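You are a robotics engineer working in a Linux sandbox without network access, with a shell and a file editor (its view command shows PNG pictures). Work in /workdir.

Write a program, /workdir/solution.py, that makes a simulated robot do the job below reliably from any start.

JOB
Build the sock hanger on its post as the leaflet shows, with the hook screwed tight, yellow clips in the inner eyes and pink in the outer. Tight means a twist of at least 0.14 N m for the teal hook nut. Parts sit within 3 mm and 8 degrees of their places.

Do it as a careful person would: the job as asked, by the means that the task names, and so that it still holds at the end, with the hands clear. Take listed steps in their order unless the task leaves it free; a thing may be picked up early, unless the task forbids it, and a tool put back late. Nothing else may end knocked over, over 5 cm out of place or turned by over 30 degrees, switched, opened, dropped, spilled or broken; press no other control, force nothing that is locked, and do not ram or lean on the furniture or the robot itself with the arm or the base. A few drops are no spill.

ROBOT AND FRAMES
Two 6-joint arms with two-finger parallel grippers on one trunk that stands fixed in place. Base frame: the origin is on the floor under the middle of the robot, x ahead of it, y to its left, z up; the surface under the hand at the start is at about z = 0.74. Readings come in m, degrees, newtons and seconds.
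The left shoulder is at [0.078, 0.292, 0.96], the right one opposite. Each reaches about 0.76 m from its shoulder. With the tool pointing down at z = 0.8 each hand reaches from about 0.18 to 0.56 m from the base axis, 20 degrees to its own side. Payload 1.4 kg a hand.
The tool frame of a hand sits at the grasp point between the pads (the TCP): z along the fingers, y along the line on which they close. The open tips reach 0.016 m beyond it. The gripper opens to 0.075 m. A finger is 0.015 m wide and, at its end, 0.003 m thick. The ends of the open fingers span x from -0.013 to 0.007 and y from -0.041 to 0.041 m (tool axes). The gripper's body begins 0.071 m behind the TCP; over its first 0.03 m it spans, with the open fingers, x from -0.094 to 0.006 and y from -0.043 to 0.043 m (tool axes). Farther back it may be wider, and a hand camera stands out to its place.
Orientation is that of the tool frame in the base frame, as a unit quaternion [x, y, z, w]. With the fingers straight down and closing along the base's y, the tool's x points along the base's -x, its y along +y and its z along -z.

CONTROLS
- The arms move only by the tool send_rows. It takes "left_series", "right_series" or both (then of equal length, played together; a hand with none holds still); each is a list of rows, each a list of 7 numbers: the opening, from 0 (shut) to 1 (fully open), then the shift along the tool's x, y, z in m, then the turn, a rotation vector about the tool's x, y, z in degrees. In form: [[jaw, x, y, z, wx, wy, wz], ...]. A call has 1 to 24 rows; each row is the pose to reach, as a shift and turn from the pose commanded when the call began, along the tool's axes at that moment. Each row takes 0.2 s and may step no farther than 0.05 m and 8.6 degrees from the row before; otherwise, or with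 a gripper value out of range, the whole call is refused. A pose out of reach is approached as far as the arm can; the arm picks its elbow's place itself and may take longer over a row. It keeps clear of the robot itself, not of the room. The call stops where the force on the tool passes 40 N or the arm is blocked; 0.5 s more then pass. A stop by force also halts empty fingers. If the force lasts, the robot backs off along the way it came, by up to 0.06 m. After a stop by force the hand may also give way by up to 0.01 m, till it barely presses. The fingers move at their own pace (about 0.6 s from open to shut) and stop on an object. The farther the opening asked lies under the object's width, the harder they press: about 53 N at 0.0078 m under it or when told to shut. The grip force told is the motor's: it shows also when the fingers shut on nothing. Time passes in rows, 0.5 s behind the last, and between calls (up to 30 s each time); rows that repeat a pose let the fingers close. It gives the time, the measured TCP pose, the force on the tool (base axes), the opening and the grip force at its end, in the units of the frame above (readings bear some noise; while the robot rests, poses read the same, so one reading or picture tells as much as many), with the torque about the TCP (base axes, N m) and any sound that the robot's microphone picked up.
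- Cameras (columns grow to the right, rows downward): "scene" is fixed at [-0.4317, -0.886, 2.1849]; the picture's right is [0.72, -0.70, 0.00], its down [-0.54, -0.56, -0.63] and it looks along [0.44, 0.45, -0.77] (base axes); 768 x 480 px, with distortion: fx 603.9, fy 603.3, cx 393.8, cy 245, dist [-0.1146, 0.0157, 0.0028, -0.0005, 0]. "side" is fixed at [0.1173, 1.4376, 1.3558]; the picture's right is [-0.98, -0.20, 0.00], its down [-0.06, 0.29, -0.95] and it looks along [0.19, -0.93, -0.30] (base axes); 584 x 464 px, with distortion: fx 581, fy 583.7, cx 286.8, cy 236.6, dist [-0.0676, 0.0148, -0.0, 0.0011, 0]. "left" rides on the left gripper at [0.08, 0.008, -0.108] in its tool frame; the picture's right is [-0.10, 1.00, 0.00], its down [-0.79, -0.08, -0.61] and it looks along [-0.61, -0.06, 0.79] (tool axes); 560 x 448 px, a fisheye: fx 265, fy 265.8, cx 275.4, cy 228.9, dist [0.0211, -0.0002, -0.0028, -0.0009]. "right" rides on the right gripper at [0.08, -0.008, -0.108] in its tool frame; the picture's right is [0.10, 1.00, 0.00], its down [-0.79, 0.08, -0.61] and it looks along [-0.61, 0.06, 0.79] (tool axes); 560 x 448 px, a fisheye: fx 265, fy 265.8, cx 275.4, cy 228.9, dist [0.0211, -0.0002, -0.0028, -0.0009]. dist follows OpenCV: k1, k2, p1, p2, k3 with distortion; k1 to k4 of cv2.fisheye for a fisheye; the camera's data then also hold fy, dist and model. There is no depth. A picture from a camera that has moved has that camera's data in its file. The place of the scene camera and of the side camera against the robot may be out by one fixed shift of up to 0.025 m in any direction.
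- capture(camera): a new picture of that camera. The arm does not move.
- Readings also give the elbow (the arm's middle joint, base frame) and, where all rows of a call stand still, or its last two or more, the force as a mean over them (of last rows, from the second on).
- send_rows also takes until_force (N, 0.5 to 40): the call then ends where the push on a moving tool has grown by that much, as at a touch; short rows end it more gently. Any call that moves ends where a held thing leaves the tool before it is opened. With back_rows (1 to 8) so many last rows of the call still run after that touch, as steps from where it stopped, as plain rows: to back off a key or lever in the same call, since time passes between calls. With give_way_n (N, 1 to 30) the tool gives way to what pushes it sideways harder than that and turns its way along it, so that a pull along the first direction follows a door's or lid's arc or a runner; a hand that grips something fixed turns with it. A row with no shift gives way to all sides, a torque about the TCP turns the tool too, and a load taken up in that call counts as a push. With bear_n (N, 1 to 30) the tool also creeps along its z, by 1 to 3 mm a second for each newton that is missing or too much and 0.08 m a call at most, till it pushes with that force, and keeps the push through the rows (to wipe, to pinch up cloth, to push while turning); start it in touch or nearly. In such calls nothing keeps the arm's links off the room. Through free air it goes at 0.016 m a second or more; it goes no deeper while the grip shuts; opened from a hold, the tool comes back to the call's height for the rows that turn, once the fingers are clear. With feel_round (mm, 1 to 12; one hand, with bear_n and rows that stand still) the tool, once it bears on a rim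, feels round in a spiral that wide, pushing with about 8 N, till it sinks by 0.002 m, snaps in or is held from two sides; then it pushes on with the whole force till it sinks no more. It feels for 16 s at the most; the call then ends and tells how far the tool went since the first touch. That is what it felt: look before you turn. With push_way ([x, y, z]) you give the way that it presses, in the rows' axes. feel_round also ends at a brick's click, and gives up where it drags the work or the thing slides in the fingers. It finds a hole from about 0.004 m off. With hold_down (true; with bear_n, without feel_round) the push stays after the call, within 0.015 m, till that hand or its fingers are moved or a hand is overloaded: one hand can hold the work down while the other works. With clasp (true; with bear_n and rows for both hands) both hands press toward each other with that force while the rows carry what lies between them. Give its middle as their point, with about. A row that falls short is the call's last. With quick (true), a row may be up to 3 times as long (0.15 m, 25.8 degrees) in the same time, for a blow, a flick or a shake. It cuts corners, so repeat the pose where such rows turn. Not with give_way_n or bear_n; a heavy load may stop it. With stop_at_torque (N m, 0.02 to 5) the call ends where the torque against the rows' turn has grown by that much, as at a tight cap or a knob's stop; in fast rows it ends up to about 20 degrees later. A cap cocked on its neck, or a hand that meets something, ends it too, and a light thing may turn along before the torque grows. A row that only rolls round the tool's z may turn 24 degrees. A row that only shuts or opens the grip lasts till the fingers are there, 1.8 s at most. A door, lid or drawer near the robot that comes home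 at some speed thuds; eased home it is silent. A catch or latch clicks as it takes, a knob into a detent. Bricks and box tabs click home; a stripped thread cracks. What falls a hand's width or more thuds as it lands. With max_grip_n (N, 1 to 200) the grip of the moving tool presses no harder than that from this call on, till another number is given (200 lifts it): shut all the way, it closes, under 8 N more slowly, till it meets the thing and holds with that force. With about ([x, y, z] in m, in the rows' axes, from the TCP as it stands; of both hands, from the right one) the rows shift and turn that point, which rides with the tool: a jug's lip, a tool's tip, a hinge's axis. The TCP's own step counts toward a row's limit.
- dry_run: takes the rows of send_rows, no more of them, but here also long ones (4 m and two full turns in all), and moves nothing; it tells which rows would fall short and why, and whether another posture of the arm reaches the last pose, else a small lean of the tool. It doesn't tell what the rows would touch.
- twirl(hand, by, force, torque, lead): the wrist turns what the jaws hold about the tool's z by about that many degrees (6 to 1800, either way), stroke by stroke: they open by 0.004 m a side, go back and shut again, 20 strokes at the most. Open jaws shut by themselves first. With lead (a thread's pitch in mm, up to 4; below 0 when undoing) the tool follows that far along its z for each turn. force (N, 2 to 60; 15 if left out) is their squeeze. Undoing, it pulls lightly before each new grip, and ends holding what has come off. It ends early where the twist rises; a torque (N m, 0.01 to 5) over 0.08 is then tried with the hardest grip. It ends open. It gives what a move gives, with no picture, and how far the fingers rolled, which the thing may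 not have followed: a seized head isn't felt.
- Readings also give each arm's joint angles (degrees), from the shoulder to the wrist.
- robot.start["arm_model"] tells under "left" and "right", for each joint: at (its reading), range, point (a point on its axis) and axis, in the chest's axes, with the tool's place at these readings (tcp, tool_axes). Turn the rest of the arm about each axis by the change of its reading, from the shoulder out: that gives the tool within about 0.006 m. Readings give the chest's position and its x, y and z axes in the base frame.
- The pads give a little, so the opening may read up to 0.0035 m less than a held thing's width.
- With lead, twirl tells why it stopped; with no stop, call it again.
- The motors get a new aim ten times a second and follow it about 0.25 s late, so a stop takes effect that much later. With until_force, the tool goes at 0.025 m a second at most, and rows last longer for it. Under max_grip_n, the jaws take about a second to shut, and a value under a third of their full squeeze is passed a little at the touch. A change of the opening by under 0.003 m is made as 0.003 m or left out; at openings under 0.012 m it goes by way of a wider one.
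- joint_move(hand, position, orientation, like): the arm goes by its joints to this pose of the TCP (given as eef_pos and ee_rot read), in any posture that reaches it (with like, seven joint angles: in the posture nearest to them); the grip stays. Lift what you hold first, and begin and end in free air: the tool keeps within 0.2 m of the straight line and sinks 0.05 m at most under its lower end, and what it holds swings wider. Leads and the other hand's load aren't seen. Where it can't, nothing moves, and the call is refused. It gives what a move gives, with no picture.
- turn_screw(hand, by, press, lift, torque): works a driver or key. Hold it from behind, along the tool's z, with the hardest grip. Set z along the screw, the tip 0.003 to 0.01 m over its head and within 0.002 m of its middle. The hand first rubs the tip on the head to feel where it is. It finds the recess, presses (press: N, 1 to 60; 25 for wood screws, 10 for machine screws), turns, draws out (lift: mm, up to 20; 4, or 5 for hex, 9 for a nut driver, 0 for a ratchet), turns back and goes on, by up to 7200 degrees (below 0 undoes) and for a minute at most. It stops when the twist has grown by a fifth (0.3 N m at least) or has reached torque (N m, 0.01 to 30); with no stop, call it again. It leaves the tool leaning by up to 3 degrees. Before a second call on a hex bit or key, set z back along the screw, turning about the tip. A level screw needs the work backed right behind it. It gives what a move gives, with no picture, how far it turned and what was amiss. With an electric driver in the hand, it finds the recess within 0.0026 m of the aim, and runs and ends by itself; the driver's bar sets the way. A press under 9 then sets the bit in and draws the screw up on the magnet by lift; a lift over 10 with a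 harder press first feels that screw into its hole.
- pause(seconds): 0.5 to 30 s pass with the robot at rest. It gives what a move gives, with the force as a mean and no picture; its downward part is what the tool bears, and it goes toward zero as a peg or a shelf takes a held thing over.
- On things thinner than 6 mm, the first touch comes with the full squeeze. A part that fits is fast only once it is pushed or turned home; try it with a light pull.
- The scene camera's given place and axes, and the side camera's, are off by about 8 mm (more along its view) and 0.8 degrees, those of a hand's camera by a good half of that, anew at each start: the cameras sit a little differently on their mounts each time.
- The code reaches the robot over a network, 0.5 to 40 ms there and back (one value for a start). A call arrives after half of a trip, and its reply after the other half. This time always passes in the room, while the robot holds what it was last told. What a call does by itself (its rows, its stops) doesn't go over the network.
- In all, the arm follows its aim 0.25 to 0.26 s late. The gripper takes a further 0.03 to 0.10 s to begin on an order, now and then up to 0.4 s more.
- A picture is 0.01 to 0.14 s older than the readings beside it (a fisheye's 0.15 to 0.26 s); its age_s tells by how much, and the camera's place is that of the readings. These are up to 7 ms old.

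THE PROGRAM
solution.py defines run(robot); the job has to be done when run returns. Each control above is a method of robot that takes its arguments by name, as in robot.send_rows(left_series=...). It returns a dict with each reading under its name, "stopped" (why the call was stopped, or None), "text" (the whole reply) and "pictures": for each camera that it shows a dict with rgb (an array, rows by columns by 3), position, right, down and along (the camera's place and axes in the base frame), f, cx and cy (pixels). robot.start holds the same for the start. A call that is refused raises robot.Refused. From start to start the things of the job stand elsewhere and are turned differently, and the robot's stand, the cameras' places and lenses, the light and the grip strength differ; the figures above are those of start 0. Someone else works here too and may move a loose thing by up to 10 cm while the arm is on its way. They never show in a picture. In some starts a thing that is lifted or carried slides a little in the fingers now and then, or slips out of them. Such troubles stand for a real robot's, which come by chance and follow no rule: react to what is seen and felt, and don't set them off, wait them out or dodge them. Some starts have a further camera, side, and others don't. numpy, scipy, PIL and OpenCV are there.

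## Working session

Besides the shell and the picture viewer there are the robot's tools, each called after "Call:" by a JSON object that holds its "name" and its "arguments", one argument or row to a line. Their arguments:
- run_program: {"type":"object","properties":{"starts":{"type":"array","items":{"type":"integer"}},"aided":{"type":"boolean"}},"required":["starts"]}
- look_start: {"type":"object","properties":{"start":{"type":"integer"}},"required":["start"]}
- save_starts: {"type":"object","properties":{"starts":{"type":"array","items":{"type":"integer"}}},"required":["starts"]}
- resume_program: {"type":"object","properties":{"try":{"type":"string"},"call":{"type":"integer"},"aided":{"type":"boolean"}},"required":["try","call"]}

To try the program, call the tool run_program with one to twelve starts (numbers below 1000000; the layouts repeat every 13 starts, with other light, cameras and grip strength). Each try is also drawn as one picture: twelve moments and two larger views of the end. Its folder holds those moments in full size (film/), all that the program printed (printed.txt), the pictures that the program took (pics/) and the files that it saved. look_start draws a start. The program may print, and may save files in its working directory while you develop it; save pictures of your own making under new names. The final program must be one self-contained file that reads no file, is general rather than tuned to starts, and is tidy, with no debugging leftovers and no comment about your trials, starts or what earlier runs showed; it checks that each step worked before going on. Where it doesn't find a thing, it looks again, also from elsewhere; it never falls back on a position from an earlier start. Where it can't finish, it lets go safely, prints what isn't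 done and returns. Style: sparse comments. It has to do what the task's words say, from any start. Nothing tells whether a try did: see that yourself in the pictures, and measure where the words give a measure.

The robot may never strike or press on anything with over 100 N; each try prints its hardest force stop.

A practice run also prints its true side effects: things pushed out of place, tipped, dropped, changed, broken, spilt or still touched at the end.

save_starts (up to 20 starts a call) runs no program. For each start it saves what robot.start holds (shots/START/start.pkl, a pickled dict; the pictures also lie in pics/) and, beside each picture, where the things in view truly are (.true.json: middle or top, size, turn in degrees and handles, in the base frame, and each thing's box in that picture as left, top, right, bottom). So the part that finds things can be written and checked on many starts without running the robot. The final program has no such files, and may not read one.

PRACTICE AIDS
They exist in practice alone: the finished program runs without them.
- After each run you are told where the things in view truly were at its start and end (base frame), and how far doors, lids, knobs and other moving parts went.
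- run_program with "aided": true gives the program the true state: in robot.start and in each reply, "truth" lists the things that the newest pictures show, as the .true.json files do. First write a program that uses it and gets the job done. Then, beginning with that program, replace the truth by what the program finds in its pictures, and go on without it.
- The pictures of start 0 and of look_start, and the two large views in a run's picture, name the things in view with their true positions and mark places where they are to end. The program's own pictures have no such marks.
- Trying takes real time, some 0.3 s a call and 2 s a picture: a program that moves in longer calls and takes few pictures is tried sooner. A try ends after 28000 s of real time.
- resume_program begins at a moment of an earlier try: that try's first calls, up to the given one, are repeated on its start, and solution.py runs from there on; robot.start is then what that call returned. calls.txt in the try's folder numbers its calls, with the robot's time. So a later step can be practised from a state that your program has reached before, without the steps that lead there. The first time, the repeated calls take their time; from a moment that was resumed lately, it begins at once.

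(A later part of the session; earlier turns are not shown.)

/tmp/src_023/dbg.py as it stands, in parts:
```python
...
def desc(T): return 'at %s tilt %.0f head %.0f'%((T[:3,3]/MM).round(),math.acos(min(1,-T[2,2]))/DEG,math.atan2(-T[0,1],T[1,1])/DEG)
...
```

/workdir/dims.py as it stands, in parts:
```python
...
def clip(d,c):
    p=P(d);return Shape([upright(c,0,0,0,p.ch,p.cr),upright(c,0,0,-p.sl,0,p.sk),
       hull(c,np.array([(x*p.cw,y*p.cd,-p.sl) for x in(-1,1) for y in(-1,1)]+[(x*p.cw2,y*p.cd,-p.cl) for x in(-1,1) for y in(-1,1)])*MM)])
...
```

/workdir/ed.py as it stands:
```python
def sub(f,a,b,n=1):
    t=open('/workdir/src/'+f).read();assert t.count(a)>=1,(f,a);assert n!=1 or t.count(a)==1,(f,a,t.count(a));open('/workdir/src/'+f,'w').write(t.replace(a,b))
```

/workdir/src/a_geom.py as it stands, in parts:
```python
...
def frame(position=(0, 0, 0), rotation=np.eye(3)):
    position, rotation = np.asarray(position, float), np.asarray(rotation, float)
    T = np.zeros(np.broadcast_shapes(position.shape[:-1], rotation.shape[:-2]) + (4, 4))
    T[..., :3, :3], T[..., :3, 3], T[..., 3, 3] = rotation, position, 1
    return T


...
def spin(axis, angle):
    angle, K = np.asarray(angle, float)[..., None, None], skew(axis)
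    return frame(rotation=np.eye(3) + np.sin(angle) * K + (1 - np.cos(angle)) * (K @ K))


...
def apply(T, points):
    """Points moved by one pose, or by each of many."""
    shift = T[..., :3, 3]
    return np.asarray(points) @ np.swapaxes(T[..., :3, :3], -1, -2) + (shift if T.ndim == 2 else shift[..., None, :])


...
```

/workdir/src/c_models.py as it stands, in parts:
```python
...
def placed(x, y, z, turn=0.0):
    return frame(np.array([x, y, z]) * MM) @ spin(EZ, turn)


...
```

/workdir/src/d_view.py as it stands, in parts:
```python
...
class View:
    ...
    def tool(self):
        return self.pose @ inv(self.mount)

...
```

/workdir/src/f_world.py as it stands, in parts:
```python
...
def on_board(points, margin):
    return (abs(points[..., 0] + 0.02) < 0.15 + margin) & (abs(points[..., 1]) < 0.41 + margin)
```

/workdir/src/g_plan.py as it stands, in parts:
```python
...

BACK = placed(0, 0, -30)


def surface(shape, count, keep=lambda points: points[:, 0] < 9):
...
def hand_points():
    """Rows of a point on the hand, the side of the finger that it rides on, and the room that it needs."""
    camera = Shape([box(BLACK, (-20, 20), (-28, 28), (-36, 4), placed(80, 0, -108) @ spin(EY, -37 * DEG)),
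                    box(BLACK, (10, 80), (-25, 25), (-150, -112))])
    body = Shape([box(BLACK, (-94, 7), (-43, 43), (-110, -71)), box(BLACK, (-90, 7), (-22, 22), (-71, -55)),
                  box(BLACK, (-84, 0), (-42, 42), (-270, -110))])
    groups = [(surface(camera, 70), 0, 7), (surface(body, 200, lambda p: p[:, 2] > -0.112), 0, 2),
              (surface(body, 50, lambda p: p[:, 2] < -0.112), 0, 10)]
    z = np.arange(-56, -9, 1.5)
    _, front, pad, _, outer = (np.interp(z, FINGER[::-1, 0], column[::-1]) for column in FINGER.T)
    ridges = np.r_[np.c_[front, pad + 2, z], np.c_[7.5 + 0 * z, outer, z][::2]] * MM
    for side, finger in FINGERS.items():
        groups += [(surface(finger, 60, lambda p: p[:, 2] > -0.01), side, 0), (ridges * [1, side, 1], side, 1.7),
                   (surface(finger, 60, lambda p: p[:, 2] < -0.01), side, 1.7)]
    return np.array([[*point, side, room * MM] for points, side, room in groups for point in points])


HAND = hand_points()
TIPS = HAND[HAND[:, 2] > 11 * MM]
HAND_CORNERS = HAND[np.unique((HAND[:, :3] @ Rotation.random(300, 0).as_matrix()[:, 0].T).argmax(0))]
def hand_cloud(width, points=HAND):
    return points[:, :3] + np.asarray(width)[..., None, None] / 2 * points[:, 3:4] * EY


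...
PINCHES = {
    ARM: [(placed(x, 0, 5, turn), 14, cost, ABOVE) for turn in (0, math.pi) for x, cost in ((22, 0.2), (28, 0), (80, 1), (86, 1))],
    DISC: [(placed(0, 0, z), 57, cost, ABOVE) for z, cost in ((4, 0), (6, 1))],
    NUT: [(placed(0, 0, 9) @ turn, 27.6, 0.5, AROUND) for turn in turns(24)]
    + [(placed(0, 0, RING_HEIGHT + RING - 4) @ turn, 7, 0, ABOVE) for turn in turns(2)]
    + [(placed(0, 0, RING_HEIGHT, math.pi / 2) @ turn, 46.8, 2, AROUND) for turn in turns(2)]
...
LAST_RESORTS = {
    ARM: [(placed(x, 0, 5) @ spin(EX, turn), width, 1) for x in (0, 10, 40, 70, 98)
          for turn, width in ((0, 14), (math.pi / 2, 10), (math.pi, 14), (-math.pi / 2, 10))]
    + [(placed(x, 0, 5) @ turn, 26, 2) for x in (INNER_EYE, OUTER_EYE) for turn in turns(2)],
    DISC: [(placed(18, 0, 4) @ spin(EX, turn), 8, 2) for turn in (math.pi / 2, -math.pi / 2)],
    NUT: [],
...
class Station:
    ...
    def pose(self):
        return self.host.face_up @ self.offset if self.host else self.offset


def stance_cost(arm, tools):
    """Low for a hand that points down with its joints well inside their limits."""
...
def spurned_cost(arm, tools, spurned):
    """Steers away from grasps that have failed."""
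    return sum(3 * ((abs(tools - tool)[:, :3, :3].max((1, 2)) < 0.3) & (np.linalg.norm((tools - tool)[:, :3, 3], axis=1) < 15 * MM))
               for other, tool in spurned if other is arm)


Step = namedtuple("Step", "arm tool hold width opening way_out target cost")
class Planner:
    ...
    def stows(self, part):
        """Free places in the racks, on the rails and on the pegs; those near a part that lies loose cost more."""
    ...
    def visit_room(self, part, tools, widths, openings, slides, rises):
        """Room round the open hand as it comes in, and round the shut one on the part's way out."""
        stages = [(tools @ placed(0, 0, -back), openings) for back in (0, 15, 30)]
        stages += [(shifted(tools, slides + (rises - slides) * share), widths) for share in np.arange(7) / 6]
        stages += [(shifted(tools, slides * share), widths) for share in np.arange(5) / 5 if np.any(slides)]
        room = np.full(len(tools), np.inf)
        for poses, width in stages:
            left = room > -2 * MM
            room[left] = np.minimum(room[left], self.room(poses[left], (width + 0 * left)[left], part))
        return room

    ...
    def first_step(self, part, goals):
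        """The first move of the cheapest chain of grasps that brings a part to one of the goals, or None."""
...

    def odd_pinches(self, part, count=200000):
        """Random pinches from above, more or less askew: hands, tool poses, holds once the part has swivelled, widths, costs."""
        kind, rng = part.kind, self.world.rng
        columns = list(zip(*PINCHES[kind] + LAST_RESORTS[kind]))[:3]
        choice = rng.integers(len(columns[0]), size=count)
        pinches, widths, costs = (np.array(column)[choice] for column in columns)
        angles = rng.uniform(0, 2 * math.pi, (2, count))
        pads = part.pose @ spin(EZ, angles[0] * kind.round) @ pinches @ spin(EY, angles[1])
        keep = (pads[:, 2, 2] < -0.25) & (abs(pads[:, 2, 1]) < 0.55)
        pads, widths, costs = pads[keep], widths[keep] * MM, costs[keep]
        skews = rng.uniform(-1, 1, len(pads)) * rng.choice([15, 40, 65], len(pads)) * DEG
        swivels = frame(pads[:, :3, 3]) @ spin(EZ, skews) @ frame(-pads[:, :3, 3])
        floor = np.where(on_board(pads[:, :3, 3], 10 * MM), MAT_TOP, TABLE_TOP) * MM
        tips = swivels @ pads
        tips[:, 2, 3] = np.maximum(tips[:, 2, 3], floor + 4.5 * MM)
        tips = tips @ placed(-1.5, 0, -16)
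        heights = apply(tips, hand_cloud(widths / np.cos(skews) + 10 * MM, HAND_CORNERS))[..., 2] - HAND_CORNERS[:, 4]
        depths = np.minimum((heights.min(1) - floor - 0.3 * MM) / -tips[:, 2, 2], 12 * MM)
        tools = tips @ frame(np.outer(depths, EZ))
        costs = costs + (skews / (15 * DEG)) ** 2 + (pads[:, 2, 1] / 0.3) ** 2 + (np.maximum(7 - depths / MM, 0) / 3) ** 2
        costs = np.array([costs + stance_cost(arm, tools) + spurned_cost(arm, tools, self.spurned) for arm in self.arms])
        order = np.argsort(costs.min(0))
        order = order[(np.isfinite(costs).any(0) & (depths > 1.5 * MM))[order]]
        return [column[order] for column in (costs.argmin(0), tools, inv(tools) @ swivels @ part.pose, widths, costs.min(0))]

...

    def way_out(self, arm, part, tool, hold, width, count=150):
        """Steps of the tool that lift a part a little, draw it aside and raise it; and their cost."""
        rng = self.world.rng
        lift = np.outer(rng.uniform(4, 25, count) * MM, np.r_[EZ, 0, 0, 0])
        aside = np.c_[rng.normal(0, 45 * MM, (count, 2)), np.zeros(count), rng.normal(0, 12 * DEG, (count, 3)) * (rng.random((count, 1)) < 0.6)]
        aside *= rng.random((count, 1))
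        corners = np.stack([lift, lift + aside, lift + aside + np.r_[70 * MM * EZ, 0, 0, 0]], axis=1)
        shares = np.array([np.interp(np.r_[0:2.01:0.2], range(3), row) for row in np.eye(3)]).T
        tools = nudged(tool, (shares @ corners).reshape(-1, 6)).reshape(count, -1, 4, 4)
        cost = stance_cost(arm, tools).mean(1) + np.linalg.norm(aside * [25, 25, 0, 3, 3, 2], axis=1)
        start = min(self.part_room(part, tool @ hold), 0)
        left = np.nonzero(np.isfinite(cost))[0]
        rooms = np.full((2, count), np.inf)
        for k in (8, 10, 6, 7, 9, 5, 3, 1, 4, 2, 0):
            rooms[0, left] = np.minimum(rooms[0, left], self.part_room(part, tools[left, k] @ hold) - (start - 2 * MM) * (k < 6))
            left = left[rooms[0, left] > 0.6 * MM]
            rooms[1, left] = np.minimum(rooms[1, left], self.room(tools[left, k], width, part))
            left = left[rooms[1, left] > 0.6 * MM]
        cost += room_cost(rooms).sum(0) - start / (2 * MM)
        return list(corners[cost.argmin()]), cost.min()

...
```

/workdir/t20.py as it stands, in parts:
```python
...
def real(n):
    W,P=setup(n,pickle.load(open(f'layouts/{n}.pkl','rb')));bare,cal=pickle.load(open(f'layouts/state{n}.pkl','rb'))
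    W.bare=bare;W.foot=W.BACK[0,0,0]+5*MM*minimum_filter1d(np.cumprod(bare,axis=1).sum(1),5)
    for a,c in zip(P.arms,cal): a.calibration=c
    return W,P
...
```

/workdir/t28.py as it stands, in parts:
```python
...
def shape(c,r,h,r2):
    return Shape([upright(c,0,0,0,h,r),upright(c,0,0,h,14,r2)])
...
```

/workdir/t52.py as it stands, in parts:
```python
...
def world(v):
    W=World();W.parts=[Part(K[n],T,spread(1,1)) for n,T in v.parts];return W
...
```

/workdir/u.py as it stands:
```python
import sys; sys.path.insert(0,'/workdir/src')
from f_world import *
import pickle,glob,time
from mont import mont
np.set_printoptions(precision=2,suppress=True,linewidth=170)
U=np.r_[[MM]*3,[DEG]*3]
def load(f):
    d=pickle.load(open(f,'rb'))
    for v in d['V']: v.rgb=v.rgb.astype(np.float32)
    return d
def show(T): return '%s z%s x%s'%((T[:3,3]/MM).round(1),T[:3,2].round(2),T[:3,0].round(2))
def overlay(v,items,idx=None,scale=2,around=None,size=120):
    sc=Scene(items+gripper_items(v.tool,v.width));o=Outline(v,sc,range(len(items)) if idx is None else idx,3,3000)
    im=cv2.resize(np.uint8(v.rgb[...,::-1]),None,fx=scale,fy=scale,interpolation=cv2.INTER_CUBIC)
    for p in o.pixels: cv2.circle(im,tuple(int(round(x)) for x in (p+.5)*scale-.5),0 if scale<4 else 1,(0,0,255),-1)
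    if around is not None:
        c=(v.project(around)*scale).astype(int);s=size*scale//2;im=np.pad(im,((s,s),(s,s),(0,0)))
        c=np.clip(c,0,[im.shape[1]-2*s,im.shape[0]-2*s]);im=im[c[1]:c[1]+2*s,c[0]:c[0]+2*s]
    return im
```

```bash
cd /workdir; python3 vc.py 026_start138 1.0 p 426 430 435 439 447 453 458 462; sed -n '/^--- 44[01] /,/^--- 44[23] /p' runs/026_start138/replies.txt | cut -c1-420 | grep -v "^ *right\|^$" | head -40
```

```text
--- 440 send_rows {} 
 t: 694.0
left_eef_pos: [0.525, -0.2409, 0.9197]
left_ee_rot: [0.684, -0.074, -0.024, 0.726]
left_contact_force: [5.7, -3.4, -3.4]
left_torque: [-0.09, -0.21, -0.07]
left_width: 0.0077
left_grip_force: 52.5
left_joint angles: [39.8, 78.8, 0.0, 51.2, -46.0, 31.9, -89.3]
left_elbow: [0.274, 0.1211, 1.011]
left joints allow a turn about the tool's z of: [30.0, -80.0]
chest position: [0.0001, 0.0002, 0.9598]
chest axes: [[1.0, 0.0, -0.0001], [0.0, 1.0, 0.0], [0.0001, 0.0, 1.0]]
--- 441 joint_move {'hand': 'left', 'position': [0.5249731231744958, -0.24086815766693973, 0.9197086467163914], 'like': [39.8, 78.8, 0.0, 51.2, -46.0, 31.9, -89.3], 'orientation': [0.6834097203056383, -0.07412536320512539, -0.023177315650965646, 0.7258921385169377]} 
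 t: 694.8
left_eef_pos: [0.5253, -0.2408, 0.9174]
left_ee_rot: [0.684, -0.074, -0.022, 0.725]
left_contact_force: [2.8, -2.7, -0.1]
left_torque: [0.02, -0.02, -0.05]
left_width: 0.0077
left_grip_force: 52.2
left_joint angles: [39.8, 79.0, 0.0, 51.2, -45.9, 32.0, -89.6]
left_elbow: [0.274, 0.1211, 1.011]
chest position: [0.0, 0.0002, 0.9598]
chest axes: [[1.0, 0.0, 0.0], [0.0, 1.0, 0.0], [0.0, 0.0, 1.0]]
--- 442 send_rows {} 
```

View /workdir/v/a.png

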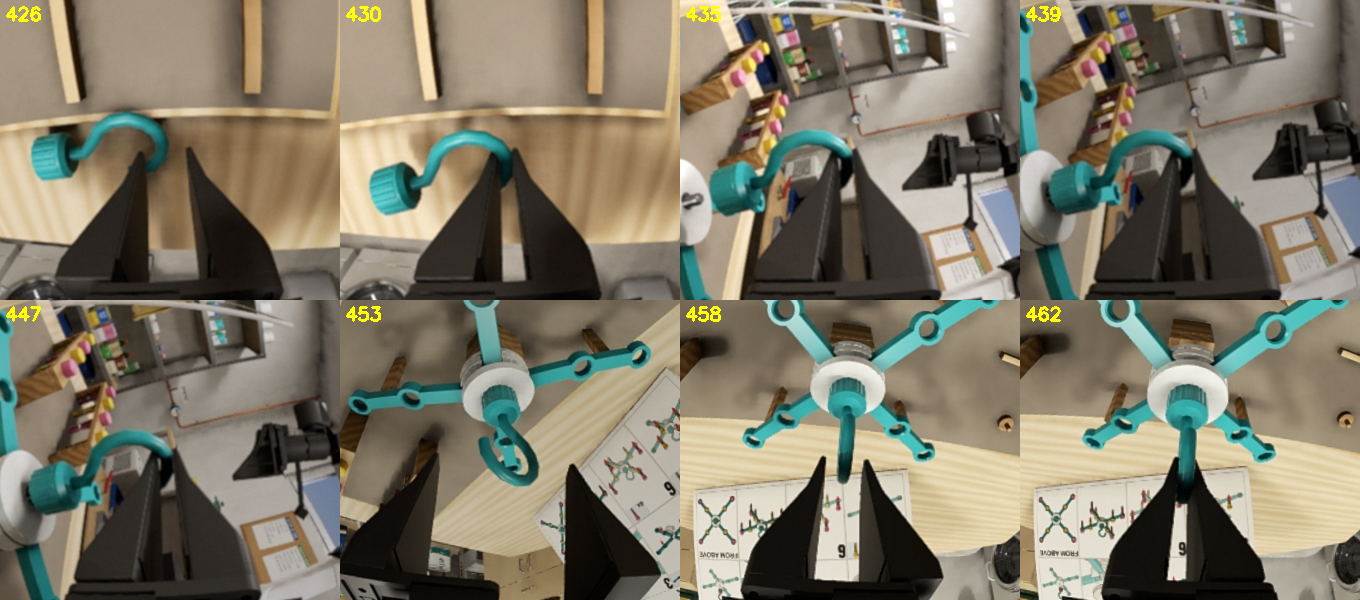

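```bash
cd /workdir; cat t55.py; cat t56.py; python3 t55.py; cat t49.py
```

```text
from t49 import *
ims=[]
for n in (1,2,3,4,5,6,8,9,11):
    W,P=real(n);S=1.0;im=np.full((345,470,3),200,np.uint8)
    px=lambda p:np.int32(np.stack([(20-p[...,1]/MM)*S,(150-p[...,0]/MM)*S],-1))
    def poly(pts,c,f=-1):
        h=cv2.convexHull(px(pts));cv2.fillPoly(im,[h],c) if f<0 else cv2.polylines(im,[h],True,c,1)
    for p in sorted(W.parts,key=lambda p:p.pose[2,3]):
        if p.kind in CLIPS:
            for s in p.kind.shape.solids: poly(apply(p.pose,s.edges[:,0]),(0,200,230) if p.kind is CLIPS[0] else (190,120,235))
    for s in BOARD.solids: poly(s.edges[:,0],(40,60,90),1)
    cv2.putText(im,'L%d %s'%(n,HUBS[n][:2]),(5,15),0,.5,(0,0,0),1);ims.append(im)
mont(ims,'v/a.png',3,1)
"""first step for each loose clip, with the room it really has"""
from t49 import *
for n in map(int,sys.argv[1:]):
    W,P=real(n)
    for p in W.parts:
        if p.kind in CLIPS and p.pose[2,3]<.79:
            t=time.time();s=P.first_step(p,P.stows(p)) or P.odd_step(p)
            if s is None: print('L%d'%n,p.kind.name[:4],(p.pose[:2,3]/MM).round(),'NONE',flush=True);continue
            r=P.room(np.array([s.tool@placed(0,0,-b) for b in (0,8,16,24)]),s.opening,p,points=HAND[HAND[:,2]<-.008]).min()
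            print('L%d'%n,p.kind.name[:4],(p.pose[:2,3]/MM).round(),desc(s.tool),'ODD sk%.0f'%(gap(s.tool@s.hold,p.pose)[5]/DEG) if s.target is None else '','c%.1f w%.0f/%.0f'%(s.cost,s.width/MM,s.opening/MM),'pinch z%.0f'%(apply(inv(s.hold),[0,0,.011])[2]/MM),'room %.1f'%(r/MM),'%.0fs'%(time.time()-t),flush=True)
3.9767088890075684 {'hanger arm': 306, 'clamp disc': 104, 'hook nut': 2834, 'yellow clip': 806, 'pink clip': 806} 656 30
"""offline whole-job plan: t49.py seed layouts...  (seed>0: random joint offsets)"""
from t20 import *
import j_build
from j_build import *
REF=np.radians([0,35,85,55,0,0])
def rand_cal(a,n,rng,pitch=None):
    c=Calibration(a.hand,frame(HUBS[n]));c.state[6:12]=rng.normal(0,1,6)*np.radians([.7,1.3,2,2,2,2])
    if pitch is not None: c.state[7:10]+=(pitch*DEG-(c.true_joints(REF,0)-REF)[1:4].sum())/3
    c.state[:3]=(forward(a.hand,REF)-forward(a.hand,c.true_joints(REF,0)))[:3,3]+rng.normal(0,.003,3);return c
class B(Builder):
    def __init__(s,W,P): s.world,s.planner,s.arms,s.n,s.out=W,P,P.arms,0,[]
    def check(s,k): pass
    def survey(s,near=None): raise Mishap('survey')
    def carry(s,part,st):
        a=st.arm;a.held,a.hold,a.width,a.opening=part,st.hold,st.width,st.opening;P=s.planner
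        if st.target is None: T=P.landing(a);T=None if T is None else T@st.hold
        else: T=P.best_pose(a,st.target)
        a.held=None;s.n+=1
        if T is None: print('no pose');raise Mishap('no pose')
        t=lambda T:math.acos(min(1,-T[2,2]))/DEG
        s.out.append('%s%s%.0f>%.0f%s'%(part.kind.name.replace('hanger ','').replace('clamp ','').replace('hook ','')[0].upper(),a.hand[0],t(st.tool),t(T@inv(st.hold)),'!' if st.target is None else '.' if st.target.entries or st.target.host else '_'))
        part.pose=T
if __name__=='__main__':
  seed=float(sys.argv[1])
  for n in map(int,sys.argv[2:]):
    W,P=real(n);t=time.time()
    if seed:
        for a in P.arms: a.calibration=rand_cal(a,n,np.random.default_rng(n+int(seed*100)%977+len(a.hand)),seed)
    b=B(W,P)
    try:
        b.tidy();b.install(ARM);b.install(DISC);b.install(NUT);st=b.screw_stance(W.of(NUT)[0]);tools=hook_grip(W.of(NUT)[0],st[1]+np.linspace(-STROKE,STROKE,9),st[2])
        b.out.append('screw %s p%.0f sl%.0f/%.0f'%(st[0].hand[0],st[2]/DEG,slack(st[0].calibration.rough_joints(tools)).min()/DEG,slack(st[0].calibration.bent_joints(tools),TRUE_LIMITS).min()/DEG))
        for k in CLIPS: b.install(k)
    except Mishap as e: b.out.append('FAIL %s %s'%(e,b.undone.__func__(type('X',(),dict(unseated=b.unseated,world=W,tight=1)))))
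    print('L%d'%n,b.n,'%.0fs'%(time.time()-t),' '.join(b.out),flush=True)
```

View /workdir/v/a.png

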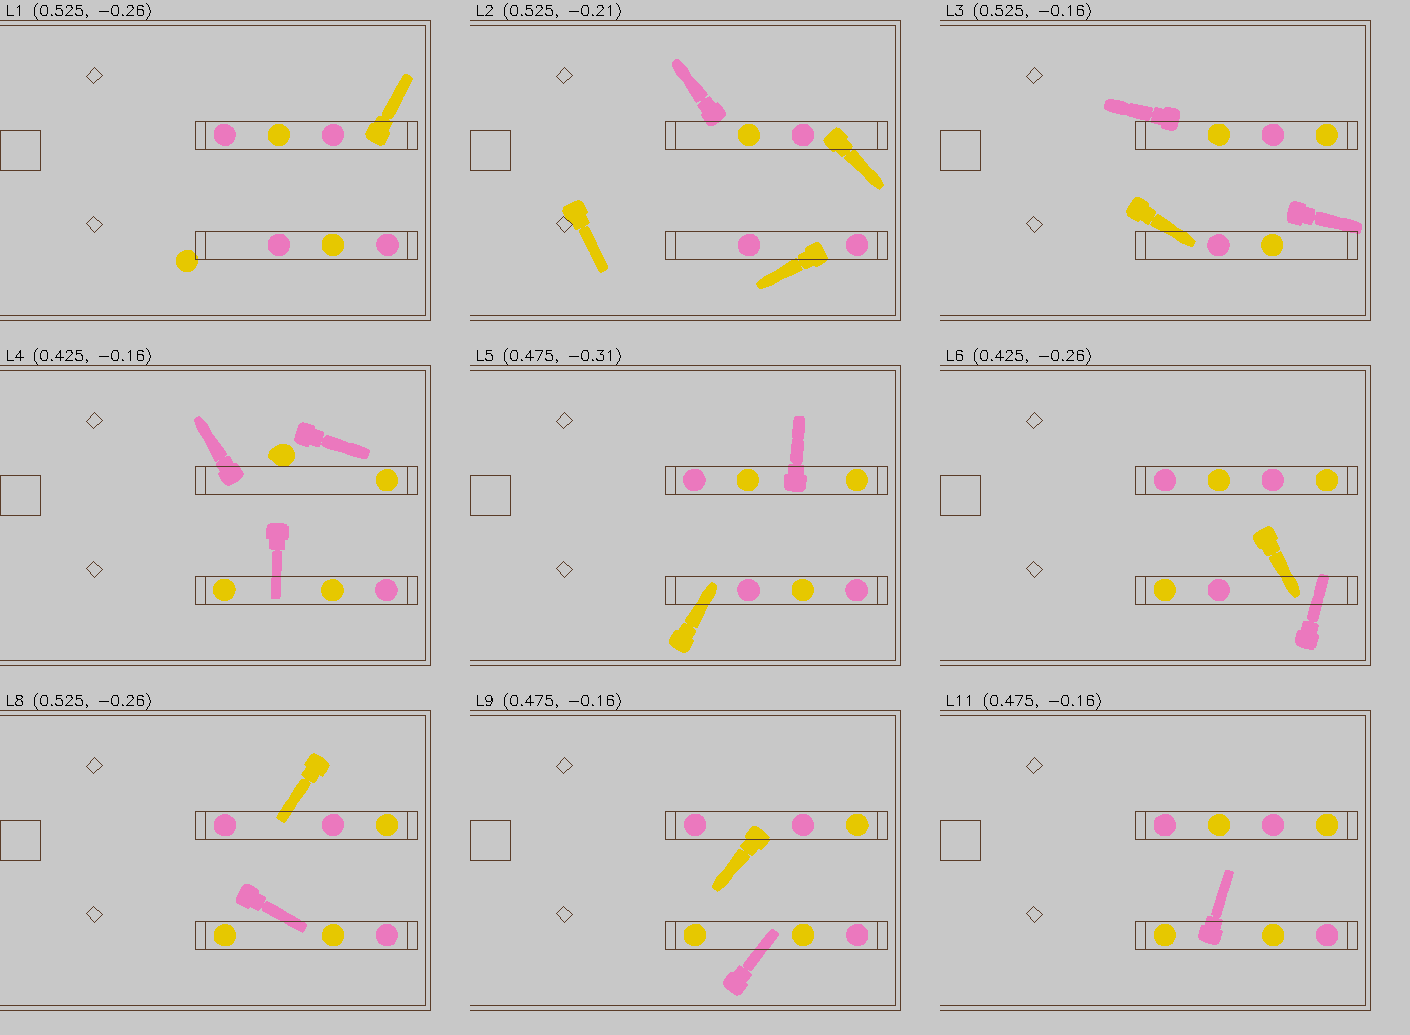

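```bash
cd /workdir; cp -r src /tmp/src_026; cat t20.py | head -40; cat > t57.py <<'EOF'
"""Pareto of room against skew for loose clips"""
from t49 import *
def tryit(P,part,choice,nums):
    kind=part.kind
    columns = list(zip(*PINCHES[kind] + LAST_RESORTS[kind]))[:3]
    pinches, widths, costs = (np.array(column)[choice] for column in columns)
    spins,swings,skews,slides,shares=nums.T
    pads = part.pose @ spin(EZ, spins * kind.round) @ pinches @ spin(EY, swings)
    swivels = frame(pads[:, :3, 3]) @ spin(EZ, skews) @ frame(-pads[:, :3, 3])
    floor=MAT_TOP*MM;widths=widths*MM
    tips = swivels @ pads
    tips[:, 2, 3] = np.maximum(tips[:, 2, 3], floor + 4.5 * MM)
    tips = tips @ placed(-1.5, 0, -16)
    heights = apply(tips, hand_cloud(widths / np.cos(skews) + 10 * MM, HAND_CORNERS))[..., 2] - HAND_CORNERS[:, 4]
    depths = np.minimum((heights.min(1) - floor - 0.3 * MM) / -np.minimum(tips[:, 2, 2],-.01), 12 * MM*np.clip(shares,.3,1))
    tools = tips @ frame(np.outer(depths, EZ))
    st=np.min([stance_cost(a,tools) for a in P.arms],0)
    ok=(pads[:, 2, 2] < -0.25) & (abs(pads[:, 2, 1]) < 0.55)&np.isfinite(st)&(depths>3*MM)
    room=np.full(len(ok),-99.);i=np.nonzero(ok)[0][:4000];op=np.zeros(len(ok))
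    if len(i):
        x, y, z = np.moveaxis(apply(inv(tools[i]) @ part.pose, part.kind.shape.edges[::2, 0]) / MM, -1, 0)
        between = (z < 18) & (x < 9) & (x > np.interp(-z, -FINGER[:, 0], FINGER[:, 1]) - 2)
        low, high = np.where(between, y, 0).min(1) * MM, np.where(between, y, 0).max(1) * MM
        tools[i] = tools[i] @ frame(np.outer((low + high) / 2, EY));op[i]=high-low+6*MM
        r=P.room(tools[i],op[i],part,points=HAND[HAND[:,2]<.006])
        room[i]=r/MM
    return room,tools,op,depths,st
for n in map(int,sys.argv[1:]):
    W,P=real(n);rng=np.random.default_rng(0)
    for p in W.parts:
        if p.kind in CLIPS and p.pose[2,3]<.79:
            out=[]
            for mx in (5,25,45,65):
                N=60000;K=len(PINCHES[p.kind]+LAST_RESORTS[p.kind])
                ch=rng.integers(K,size=N);nums=np.c_[rng.uniform(0,2*math.pi,(N,2)),rng.uniform(-mx,mx,N)*DEG,np.zeros(N),rng.uniform(.3,1,N)]
                for s in (8,5,3,2,1,0):
                    r,tools,op,d,st=tryit(P,p,ch,nums);b=np.argsort(-np.minimum(r,6)+.2*np.minimum(st,50))[:40];j=b[0]
                    res='%5.1f(sk%3.0f w%2.0f d%2.0f t%2.0f h%4.0f)'%(r[j],nums[j,2]/DEG,op[j]/MM,d[j]/MM,math.acos(min(1,-tools[j,2,2]))/DEG,math.atan2(-tools[j,0,1],tools[j,1,1])/DEG)
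                    k=np.r_[b,b[rng.integers(40,size=600)]];ch=ch[k];nums=nums[k];nums[40:]+=rng.normal(size=(600,5))*[s*DEG,s*DEG,s*DEG,0,.02*s];nums[:,2]=np.clip(nums[:,2],-mx*DEG,mx*DEG)
                out.append(res)
                if r[j]>4.5: break
            print('L%d'%n,p.kind.name[:4],'%4.0f %4.0f'%tuple(p.pose[:2,3]/MM),*out,flush=True)
EOF
export OMP_NUM_THREADS=1; (python3 t57.py 1 2 3 4 > /tmp/a.txt &  python3 t57.py 5 6 8 9 11 > /tmp/b.txt; wait); cat /tmp/a.txt /tmp/b.txt | grep ^L
```

```text
from t17 import *
def real(n):
    W,P=setup(n,pickle.load(open(f'layouts/{n}.pkl','rb')));bare,cal=pickle.load(open(f'layouts/state{n}.pkl','rb'))
    W.bare=bare;W.foot=W.BACK[0,0,0]+5*MM*minimum_filter1d(np.cumprod(bare,axis=1).sum(1),5)
    for a,c in zip(P.arms,cal): a.calibration=c
    return W,P
if __name__=='__main__':
  for n in map(int,sys.argv[2:]):
    W,P=real(n);print('layout',n)
    if 'c' in sys.argv[1]:
      for p in W.parts:
        if p.kind in CLIPS and apart(p.kind,p.kind.stows,p.pose).min()>.008: solve(W,P,p,P.stows(p))
    if 'n' in sys.argv[1]:
      for k in KINDS[:2]:
        for p,T in zip([p for p in W.parts if p.kind is k],PLACES[k]): p.pose=T
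      p=[p for p in W.parts if p.kind is NUT][0];solve(W,P,p,[Station(NUT,shifted(PLACES[NUT][0],.009*EZ),any_turn=True)])
L1 yell   21 -361  -4.4(sk  5 w28 d 4 t23 h -24)  -3.4(sk 25 w29 d 5 t31 h  -3)  -2.1(sk-45 w34 d 5 t23 h -74)   2.2(sk-61 w36 d 6 t21 h -91)
L2 yell    6 -350   6.0(sk  5 w17 d 3 t10 h-131)
L2 yell  -67  -88   6.0(sk -1 w16 d 3 t29 h  26)
L2 yell -107 -321   3.9(sk  3 w18 d 3 t48 h -58)   4.2(sk  0 w17 d 3 t48 h -61)   4.0(sk  2 w18 d 3 t48 h -59)   6.0(sk 60 w65 d 3 t48 h  -1)
L2 pink   41 -220   5.8(sk -5 w18 d 3 t16 h  32)
L3 yell  -62 -183   6.0(sk -5 w27 d 5 t 1 h  53)
L3 pink   33 -204   6.0(sk  5 w18 d 4 t 8 h  83)
L3 pink  -65 -343   3.0(sk -2 w27 d 4 t19 h-103)   3.1(sk -3 w27 d 4 t21 h-104)   3.0(sk -3 w28 d 4 t21 h-104)   3.1(sk -2 w27 d 4 t19 h-103)
L4 pink  -44 -257   4.9(sk  5 w28 d 4 t29 h   3)
L4 pink   26 -208   8.0(sk -1 w17 d 4 t 0 h  30)
L4 pink   59 -291   6.1(sk  2 w18 d 4 t17 h-104)
L5 yell -141 -194   6.0(sk -5 w28 d 4 t25 h -37)
L5 pink   19 -306  -2.9(sk  5 w28 d 5 t14 h   1)  -2.6(sk-14 w28 d 5 t14 h -18)  -1.0(sk 39 w30 d 4 t 6 h-144)  -1.1(sk 40 w30 d 4 t 6 h-143)
L6 yell  -48 -308   0.6(sk  5 w27 d 3 t30 h-144)   3.4(sk-25 w29 d 4 t25 h   5)   5.0(sk-29 w29 d 4 t25 h  -0)
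L6 pink -138 -348   6.0(sk -3 w27 d 4 t27 h -19)
L8 yell   70 -294   2.3(sk  5 w28 d 4 t28 h -30)   6.2(sk 20 w29 d 4 t30 h -15)
L8 pink  -59 -233   1.6(sk  5 w27 d 3 t29 h-112)   3.1(sk 14 w27 d 4 t18 h-103)   2.8(sk 10 w28 d 7 t41 h-109)   3.0(sk 13 w27 d 4 t21 h-105)
L9 yell   -3 -263   0.9(sk -5 w18 d 4 t33 h -44)   1.3(sk 25 w24 d 4 t36 h -15)   3.5(sk-40 w23 d 4 t 1 h 100)   3.3(sk-48 w34 d 4 t21 h -90)
L9 pink -139 -249   6.0(sk -4 w28 d 4 t25 h -43)
L11 pink  -89 -252  -0.1(sk  5 w15 d 3 t20 h -12)   2.3(sk 17 w19 d 3 t23 h   1)   2.2(sk 17 w19 d 3 t23 h   0)   4.5(sk-65 w46 d 3 t22 h -83)
```

```bash
cd /workdir; cat > /tmp/e1.py <<'EOF'
import sys; sys.path.insert(0,'/workdir')
from ed import sub
s=open('/workdir/src/g_plan.py').read()
a=s.index('    def odd_pinches(');b=s.index('    def way_out(')
new='''    def odd_pinches(self, part, pinches, numbers, most=3000):
        """Of pinches with a spin, a swing, a skew, a depth and a play: the better ones' indices, and steps with their costs."""
        places, widths, costs = pinches
        spins, swings, skews, depths, plays = numbers.T
        pads = part.pose @ spin(EZ, spins * part.kind.round) @ places @ spin(EY, swings)
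        swivels = frame(pads[:, :3, 3]) @ spin(EZ, skews) @ frame(-pads[:, :3, 3])
        floor = np.where(on_board(pads[:, :3, 3], 10 * MM), MAT_TOP, TABLE_TOP) * MM
        tips = swivels @ pads
        tips[:, 2, 3] = np.maximum(tips[:, 2, 3], floor + 4.5 * MM)
        tips = tips @ placed(-1.5, 0, -16)
        heights = apply(tips, hand_cloud(widths * MM / np.cos(skews) + plays, HAND_CORNERS))[..., 2] - HAND_CORNERS[:, 4]
        depths = np.minimum((heights.min(1) - floor - 0.5 * MM) / np.maximum(-tips[:, 2, 2], 0.1), depths)
        tools = tips @ frame(np.outer(depths, EZ))
        costs = (costs + (skews / (22 * DEG)) ** 2 + (pads[:, 2, 1] / 0.3) ** 2 + (np.maximum(7 - depths / MM, 0) / 3) ** 2
                 + ((10 - plays / MM) / 4) ** 2)
        costs = np.array([costs + stance_cost(arm, tools) + spurned_cost(arm, tools, self.spurned) for arm in self.arms])
        k = np.nonzero(np.isfinite(costs).any(0) & (pads[:, 2, 2] < -0.25) & (abs(pads[:, 2, 1]) < 0.55) & (depths > 2 * MM))[0][:most]
        tools, holds, hands, costs = tools[k], inv(tools[k]) @ swivels[k] @ part.pose, costs.argmin(0)[k], costs.min(0)[k]
        x, y, z = np.moveaxis(apply(inv(tools) @ part.pose, part.kind.skin) / MM, -1, 0)
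        between = (z < 18) & (x < 9.5) & (x > np.interp(-z, -FINGER[:, 0], FINGER[:, 1]) - 2.5)
        low, high = np.where(between, y, 0).min(1) * MM, np.where(between, y, 0).max(1) * MM
        tools, openings = tools @ frame(np.outer((low + high) / 2, EY)), high - low + plays[k]
        room = np.minimum(self.room(tools, openings, part, points=HAND[HAND[:, 2] < 8 * MM]),
                          self.room(tools, openings, part, points=TIPS) + 4 * MM)
        costs = costs + (np.maximum(3.5 - room / MM, 0) / 1.5) ** 2 + 99 * (openings > OPENING)
        order = np.argsort(costs)[:40]
        return k[order], [Step(self.arms[hands[i]], tools[i], holds[i], widths[k[i]] * MM, openings[i], None, None, costs[i]) for i in order]

    def odd_steps(self, part, count=40000):
        """Steps that only bring a part out into the open, for where no proper grasp has room."""
        rng = self.world.rng
        pinches = [np.array(column) for column in list(zip(*PINCHES[part.kind] + LAST_RESORTS[part.kind]))[:3]]
        for askew in (10, 30, 50, 65, 30, 65):
            low, high = np.array([[-9, -9, -askew * DEG, 3 * MM, 4.5 * MM], [9, 9, askew * DEG, 12 * MM, 10 * MM]])
            choice, numbers = rng.integers(len(pinches[0]), size=count), rng.uniform(low, high, (count, 5))
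            for scatter in (8, 5, 3, 2, 1, 0):
                best, steps = self.odd_pinches(part, [column[choice] for column in pinches], numbers)
                best = np.resize(best, 600 * (len(best) > 0))
                jitter = rng.normal(size=(len(best), 5)) * [DEG, DEG, DEG, 0.3 * MM, 0.3 * MM] * (np.arange(len(best)) >= 40)[:, None]
                choice, numbers = choice[best], np.clip(numbers[best] + scatter * jitter, low, high)
            for step in steps[:1]:
                room = self.room(step.tool @ frame(np.outer(np.arange(0, -33, -4) * MM, EZ)), step.opening, part).min()
                way_out, cost = self.way_out(step.arm, part, step.tool, step.hold, step.width)
                if room > -TOUCHING and np.isfinite(cost + stance_cost(step.arm, step.tool @ BACK)):
                    yield step._replace(way_out=way_out, cost=step.cost + cost)

    def odd_step(self, part):
        return min(self.odd_steps(part), key=lambda step: step.cost, default=None)

'''
s=s[:a]+new+s[b:]
s=s.replace("(ridges * [1, side, 1], side, 1.7),","(ridges * [1, side, 1], side, 3),").replace("p[:, 2] < -0.01), side, 1.7)]","p[:, 2] < -0.01), side, 3)]")
s=s.replace("BACK = placed(0, 0, -30)\n","BACK = placed(0, 0, -30)\nTOUCHING = 2.5 * MM\n")
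s=s.replace("for back in (0, 15, 30)]","for back in (0, 8, 18, 30)]")
open('/workdir/src/g_plan.py','w').write(s)
EOF
python3 /tmp/e1.py; cat > t56.py <<'EOF'
"""first step for each loose clip, with the room it really has"""
from t49 import *
for n in map(int,sys.argv[1:]):
    W,P=real(n)
    for p in W.parts:
        if p.kind in CLIPS and p.pose[2,3]<.79 or n==11 and p.kind is NUT:
            t=time.time();s=p.kind in CLIPS and P.first_step(p,P.stows(p)) or P.odd_step(p)
            if s is None: print('L%d'%n,p.kind.name[:4],(p.pose[:2,3]/MM).round(),'NONE',flush=True);continue
            H=HAND[HAND[:,2]<-.008].copy();H[:,4]=0
            r=P.room(np.array([s.tool@placed(0,0,-b) for b in range(0,31,3)]),s.opening,p,points=H).min()
            print('L%d'%n,p.kind.name[:4],(p.pose[:2,3]/MM).round(),desc(s.tool),'ODD sk%.0f'%(gap(s.tool@s.hold,p.pose)[5]/DEG) if s.target is None else '','c%.1f w%.0f/%.0f'%(s.cost,s.width/MM,s.opening/MM),'pinch z%.0f'%(apply(inv(s.hold),[0,0,.011])[2]/MM),'clear %.1f'%(r/MM),'%.0fs'%(time.time()-t),flush=True)
EOF
export OMP_NUM_THREADS=1; (python3 t56.py 1 2 3 4 > /tmp/a.txt 2>&1 &  python3 t56.py 5 6 8 9 11 > /tmp/b.txt 2>&1; wait); cat /tmp/a.txt /tmp/b.txt | grep -v "^[0-9]"
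```

```text
L1 yell [  21. -361.] NONE
L2 yell [   6. -350.] at [ -34. -390.  766.] tilt 2 head -130 ODD sk5 c4.8 w9/20 pinch z-57 clear 6.0 10s
L2 yell [-67. -88.] at [ -97. -103.  767.] tilt 46 head 26  c21.1 w11/25 pinch z-26 clear 8.0 3s
L2 yell [-107. -321.] at [-133. -274.  765.] tilt 46 head -61  c26.4 w10/17 pinch z-46 clear 6.1 5s
L2 pink [  41. -220.] at [  67. -200.  767.] tilt 18 head 15 ODD sk-22 c4.6 w10/28 pinch z-37 clear 4.6 11s
L3 yell [ -62. -183.] at [ -57. -174.  770.] tilt 12 head 58  c10.1 w21/35 pinch z9 clear 7.5 1s
L3 pink [  33. -204.] at [  43. -159.  766.] tilt 2 head 89 ODD sk12 c2.1 w10/23 pinch z-46 clear 6.1 15s
L3 pink [ -65. -343.] at [ -59. -333.  770.] tilt 21 head -104 ODD sk-3 c8.4 w21/26 pinch z9 clear 2.5 13s
L4 pink [ -44. -257.] at [ -40. -258.  769.] tilt 29 head 0 ODD sk2 c5.0 w21/31 pinch z9 clear 4.6 13s
L4 pink [  26. -208.] at [  49. -194.  766.] tilt 10 head 27 ODD sk-4 c2.8 w12/22 pinch z-25 clear 6.5 14s
L4 pink [  59. -291.] at [  56. -306.  768.] tilt 16 head -104 ODD sk2 c3.9 w12/24 pinch z-17 clear 6.1 12s
L5 yell [-141. -194.] at [-152. -188.  770.] tilt 33 head -30  c10.0 w21/35 pinch z7 clear 7.6 1s
L5 pink [  19. -306.] NONE
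L6 yell [ -48. -308.] at [ -44. -305.  770.] tilt 26 head -0 ODD sk-29 c7.9 w21/34 pinch z11 clear 3.0 14s
L6 pink [-138. -348.] at [-153. -344.  770.] tilt 43 head -15  c11.0 w21/35 pinch z8 clear 8.0 1s
L8 yell [  70. -294.] at [  73. -294.  770.] tilt 28 head -17 ODD sk17 c4.2 w21/33 pinch z8 clear 6.2 9s
L8 pink [ -59. -233.] NONE
L9 yell [  -3. -263.] NONE
L9 pink [-139. -249.] at [-151. -239.  769.] tilt 42 head -38  c11.3 w21/35 pinch z8 clear 8.0 1s
L11 hook [156. 407.] at [150. 399. 764.] tilt 23 head -108 ODD sk-3 c2.9 w28/36 pinch z11 clear 8.0 7s
L11 pink [ -89. -252.] at [ -47. -265.  767.] tilt 24 head 1 ODD sk17 c12.0 w10/19 pinch z-48 clear 1.8 14s
```

```bash
cd /workdir; python3 - <<'EOF'
from ed import sub
sub('g_plan.py',"z = np.arange(-56, -9, 1.5)","z = np.arange(-71, -9, 1.5)")
sub('g_plan.py',"""                if room > -TOUCHING and""","""                log("odd", desc(step.tool), "%.1f %.1f room %.1f" % (step.cost, cost, room / MM))  # dbg
                if room > -TOUCHING and""")
EOF
rm -f log.txt; export OMP_NUM_THREADS=1; (python3 t56.py 1 3 5 > /tmp/a.txt 2>&1 &  python3 t56.py 6 8 9 11 > /tmp/b.txt 2>&1; wait); cat /tmp/a.txt /tmp/b.txt | grep -v "^[0-9]"; grep -c odd log.txt; grep inf log.txt
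```

```text
L1 yell [  21. -361.] NONE
L3 yell [ -62. -183.] at [ -57. -174.  770.] tilt 12 head 58  c10.1 w21/35 pinch z9 clear 7.5 1s
L3 pink [  33. -204.] at [  43. -160.  766.] tilt 1 head 90 ODD sk12 c2.1 w10/24 pinch z-46 clear 5.8 15s
L3 pink [ -65. -343.] at [ -59. -332.  770.] tilt 20 head -103 ODD sk-2 c9.7 w21/26 pinch z9 clear 3.9 13s
L5 yell [-141. -194.] at [-152. -188.  770.] tilt 33 head -30  c10.0 w21/35 pinch z7 clear 7.6 1s
L5 pink [  19. -306.] NONE
L6 yell [ -48. -308.] at [ -44. -305.  771.] tilt 25 head 0 ODD sk-29 c8.6 w21/31 pinch z11 clear 5.3 15s
L6 pink [-138. -348.] at [-153. -344.  770.] tilt 43 head -15  c11.0 w21/35 pinch z8 clear 8.0 1s
L8 yell [  70. -294.] at [  73. -294.  770.] tilt 28 head -15 ODD sk19 c3.8 w21/33 pinch z8 clear 6.3 9s
L8 pink [ -59. -233.] at [ -53. -224.  772.] tilt 14 head -102 ODD sk16 c7.4 w21/28 pinch z9 clear 4.2 16s
L9 yell [  -3. -263.] at [ -41. -227.  767.] tilt 15 head -70 ODD sk-30 c10.2 w9/22 pinch z-51 clear 3.9 12s
L9 pink [-139. -249.] at [-151. -239.  769.] tilt 42 head -38  c11.3 w21/35 pinch z8 clear 8.0 1s
L11 hook [156. 407.] at [150. 399. 764.] tilt 23 head -108 ODD sk-3 c2.9 w28/36 pinch z11 clear 8.0 6s
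L11 pink [ -89. -252.] at [ -46. -265.  767.] tilt 23 head 2 ODD sk19 c13.0 w10/22 pinch z-48 clear 3.2 15s
60
   9  odd at [  10. -355.  773.] tilt 24 head -22 34.7 inf room -6.9
  10  odd at [   8. -357.  771.] tilt 34 head -1 29.5 inf room -7.0
  10  odd at [  17. -352.  771.] tilt 22 head -79 13.9 inf room -3.4
  11  odd at [ -43. -304.  773.] tilt 19 head 18 13.4 inf room -1.4
  11  odd at [  18. -354.  771.] tilt 21 head -88 10.9 inf room -0.0
  12  odd at [   7. -357.  771.] tilt 33 head 1 31.3 inf room -7.0
  13  odd at [ -44. -305.  771.] tilt 24 head -1 2.7 inf room 2.3
  13  odd at [  18. -354.  771.] tilt 21 head -88 10.4 inf room 0.2
  15  odd at [ -43. -305.  771.] tilt 25 head 0 3.5 inf room 2.4
  17  odd at [ -43. -305.  770.] tilt 25 head -0 2.5 inf room 2.0
  18  odd at [ -42. -305.  770.] tilt 25 head 0 3.1 inf room 2.7
  23  odd at [  75. -295.  769.] tilt 28 head -25 2.2 inf room 0.3
  25  odd at [  75. -296.  769.] tilt 27 head -17 1.8 inf room 0.3
  26  odd at [  75. -296.  769.] tilt 27 head -16 1.8 inf room 0.3
  30  odd at [  40. -167.  766.] tilt 4 head 68 1.7 inf room 0.4
  48  odd at [  62. -308.  767.] tilt 22 head -0 14.5 inf room -0.1
  50  odd at [   8. -305.  772.] tilt 13 head -12 27.5 inf room -7.0
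  51  odd at [   8. -308.  773.] tilt 6 head -145 22.3 inf room -7.0
  52  odd at [  16. -300.  773.] tilt 23 head -70 21.1 inf room -6.3
  52  odd at [   2. -263.  772.] tilt 21 head -87 7.3 inf room 0.7
  53  odd at [   9. -305.  772.] tilt 14 head -12 27.3 inf room -7.0
  53  odd at [   3. -266.  773.] tilt 23 head -88 6.9 inf room 0.7
  54  odd at [   9. -307.  771.] tilt 8 head -144 22.3 inf room -6.8
  56  odd at [   2. -263.  772.] tilt 21 head -86 7.3 inf room 0.7
  70  odd at [ -47. -264.  768.] tilt 25 head -6 14.5 inf room -1.5
  72  odd at [ -43. -266.  767.] tilt 25 head 1 7.6 inf room 0.4
  73  odd at [ -47. -265.  767.] tilt 23 head -0 8.3 inf room 0.2
  74  odd at [ -47. -265.  767.] tilt 24 head -1 8.9 inf room -0.3
  77  odd at [ -91. -245.  773.] tilt 22 head -81 9.8 inf room 1.1
```

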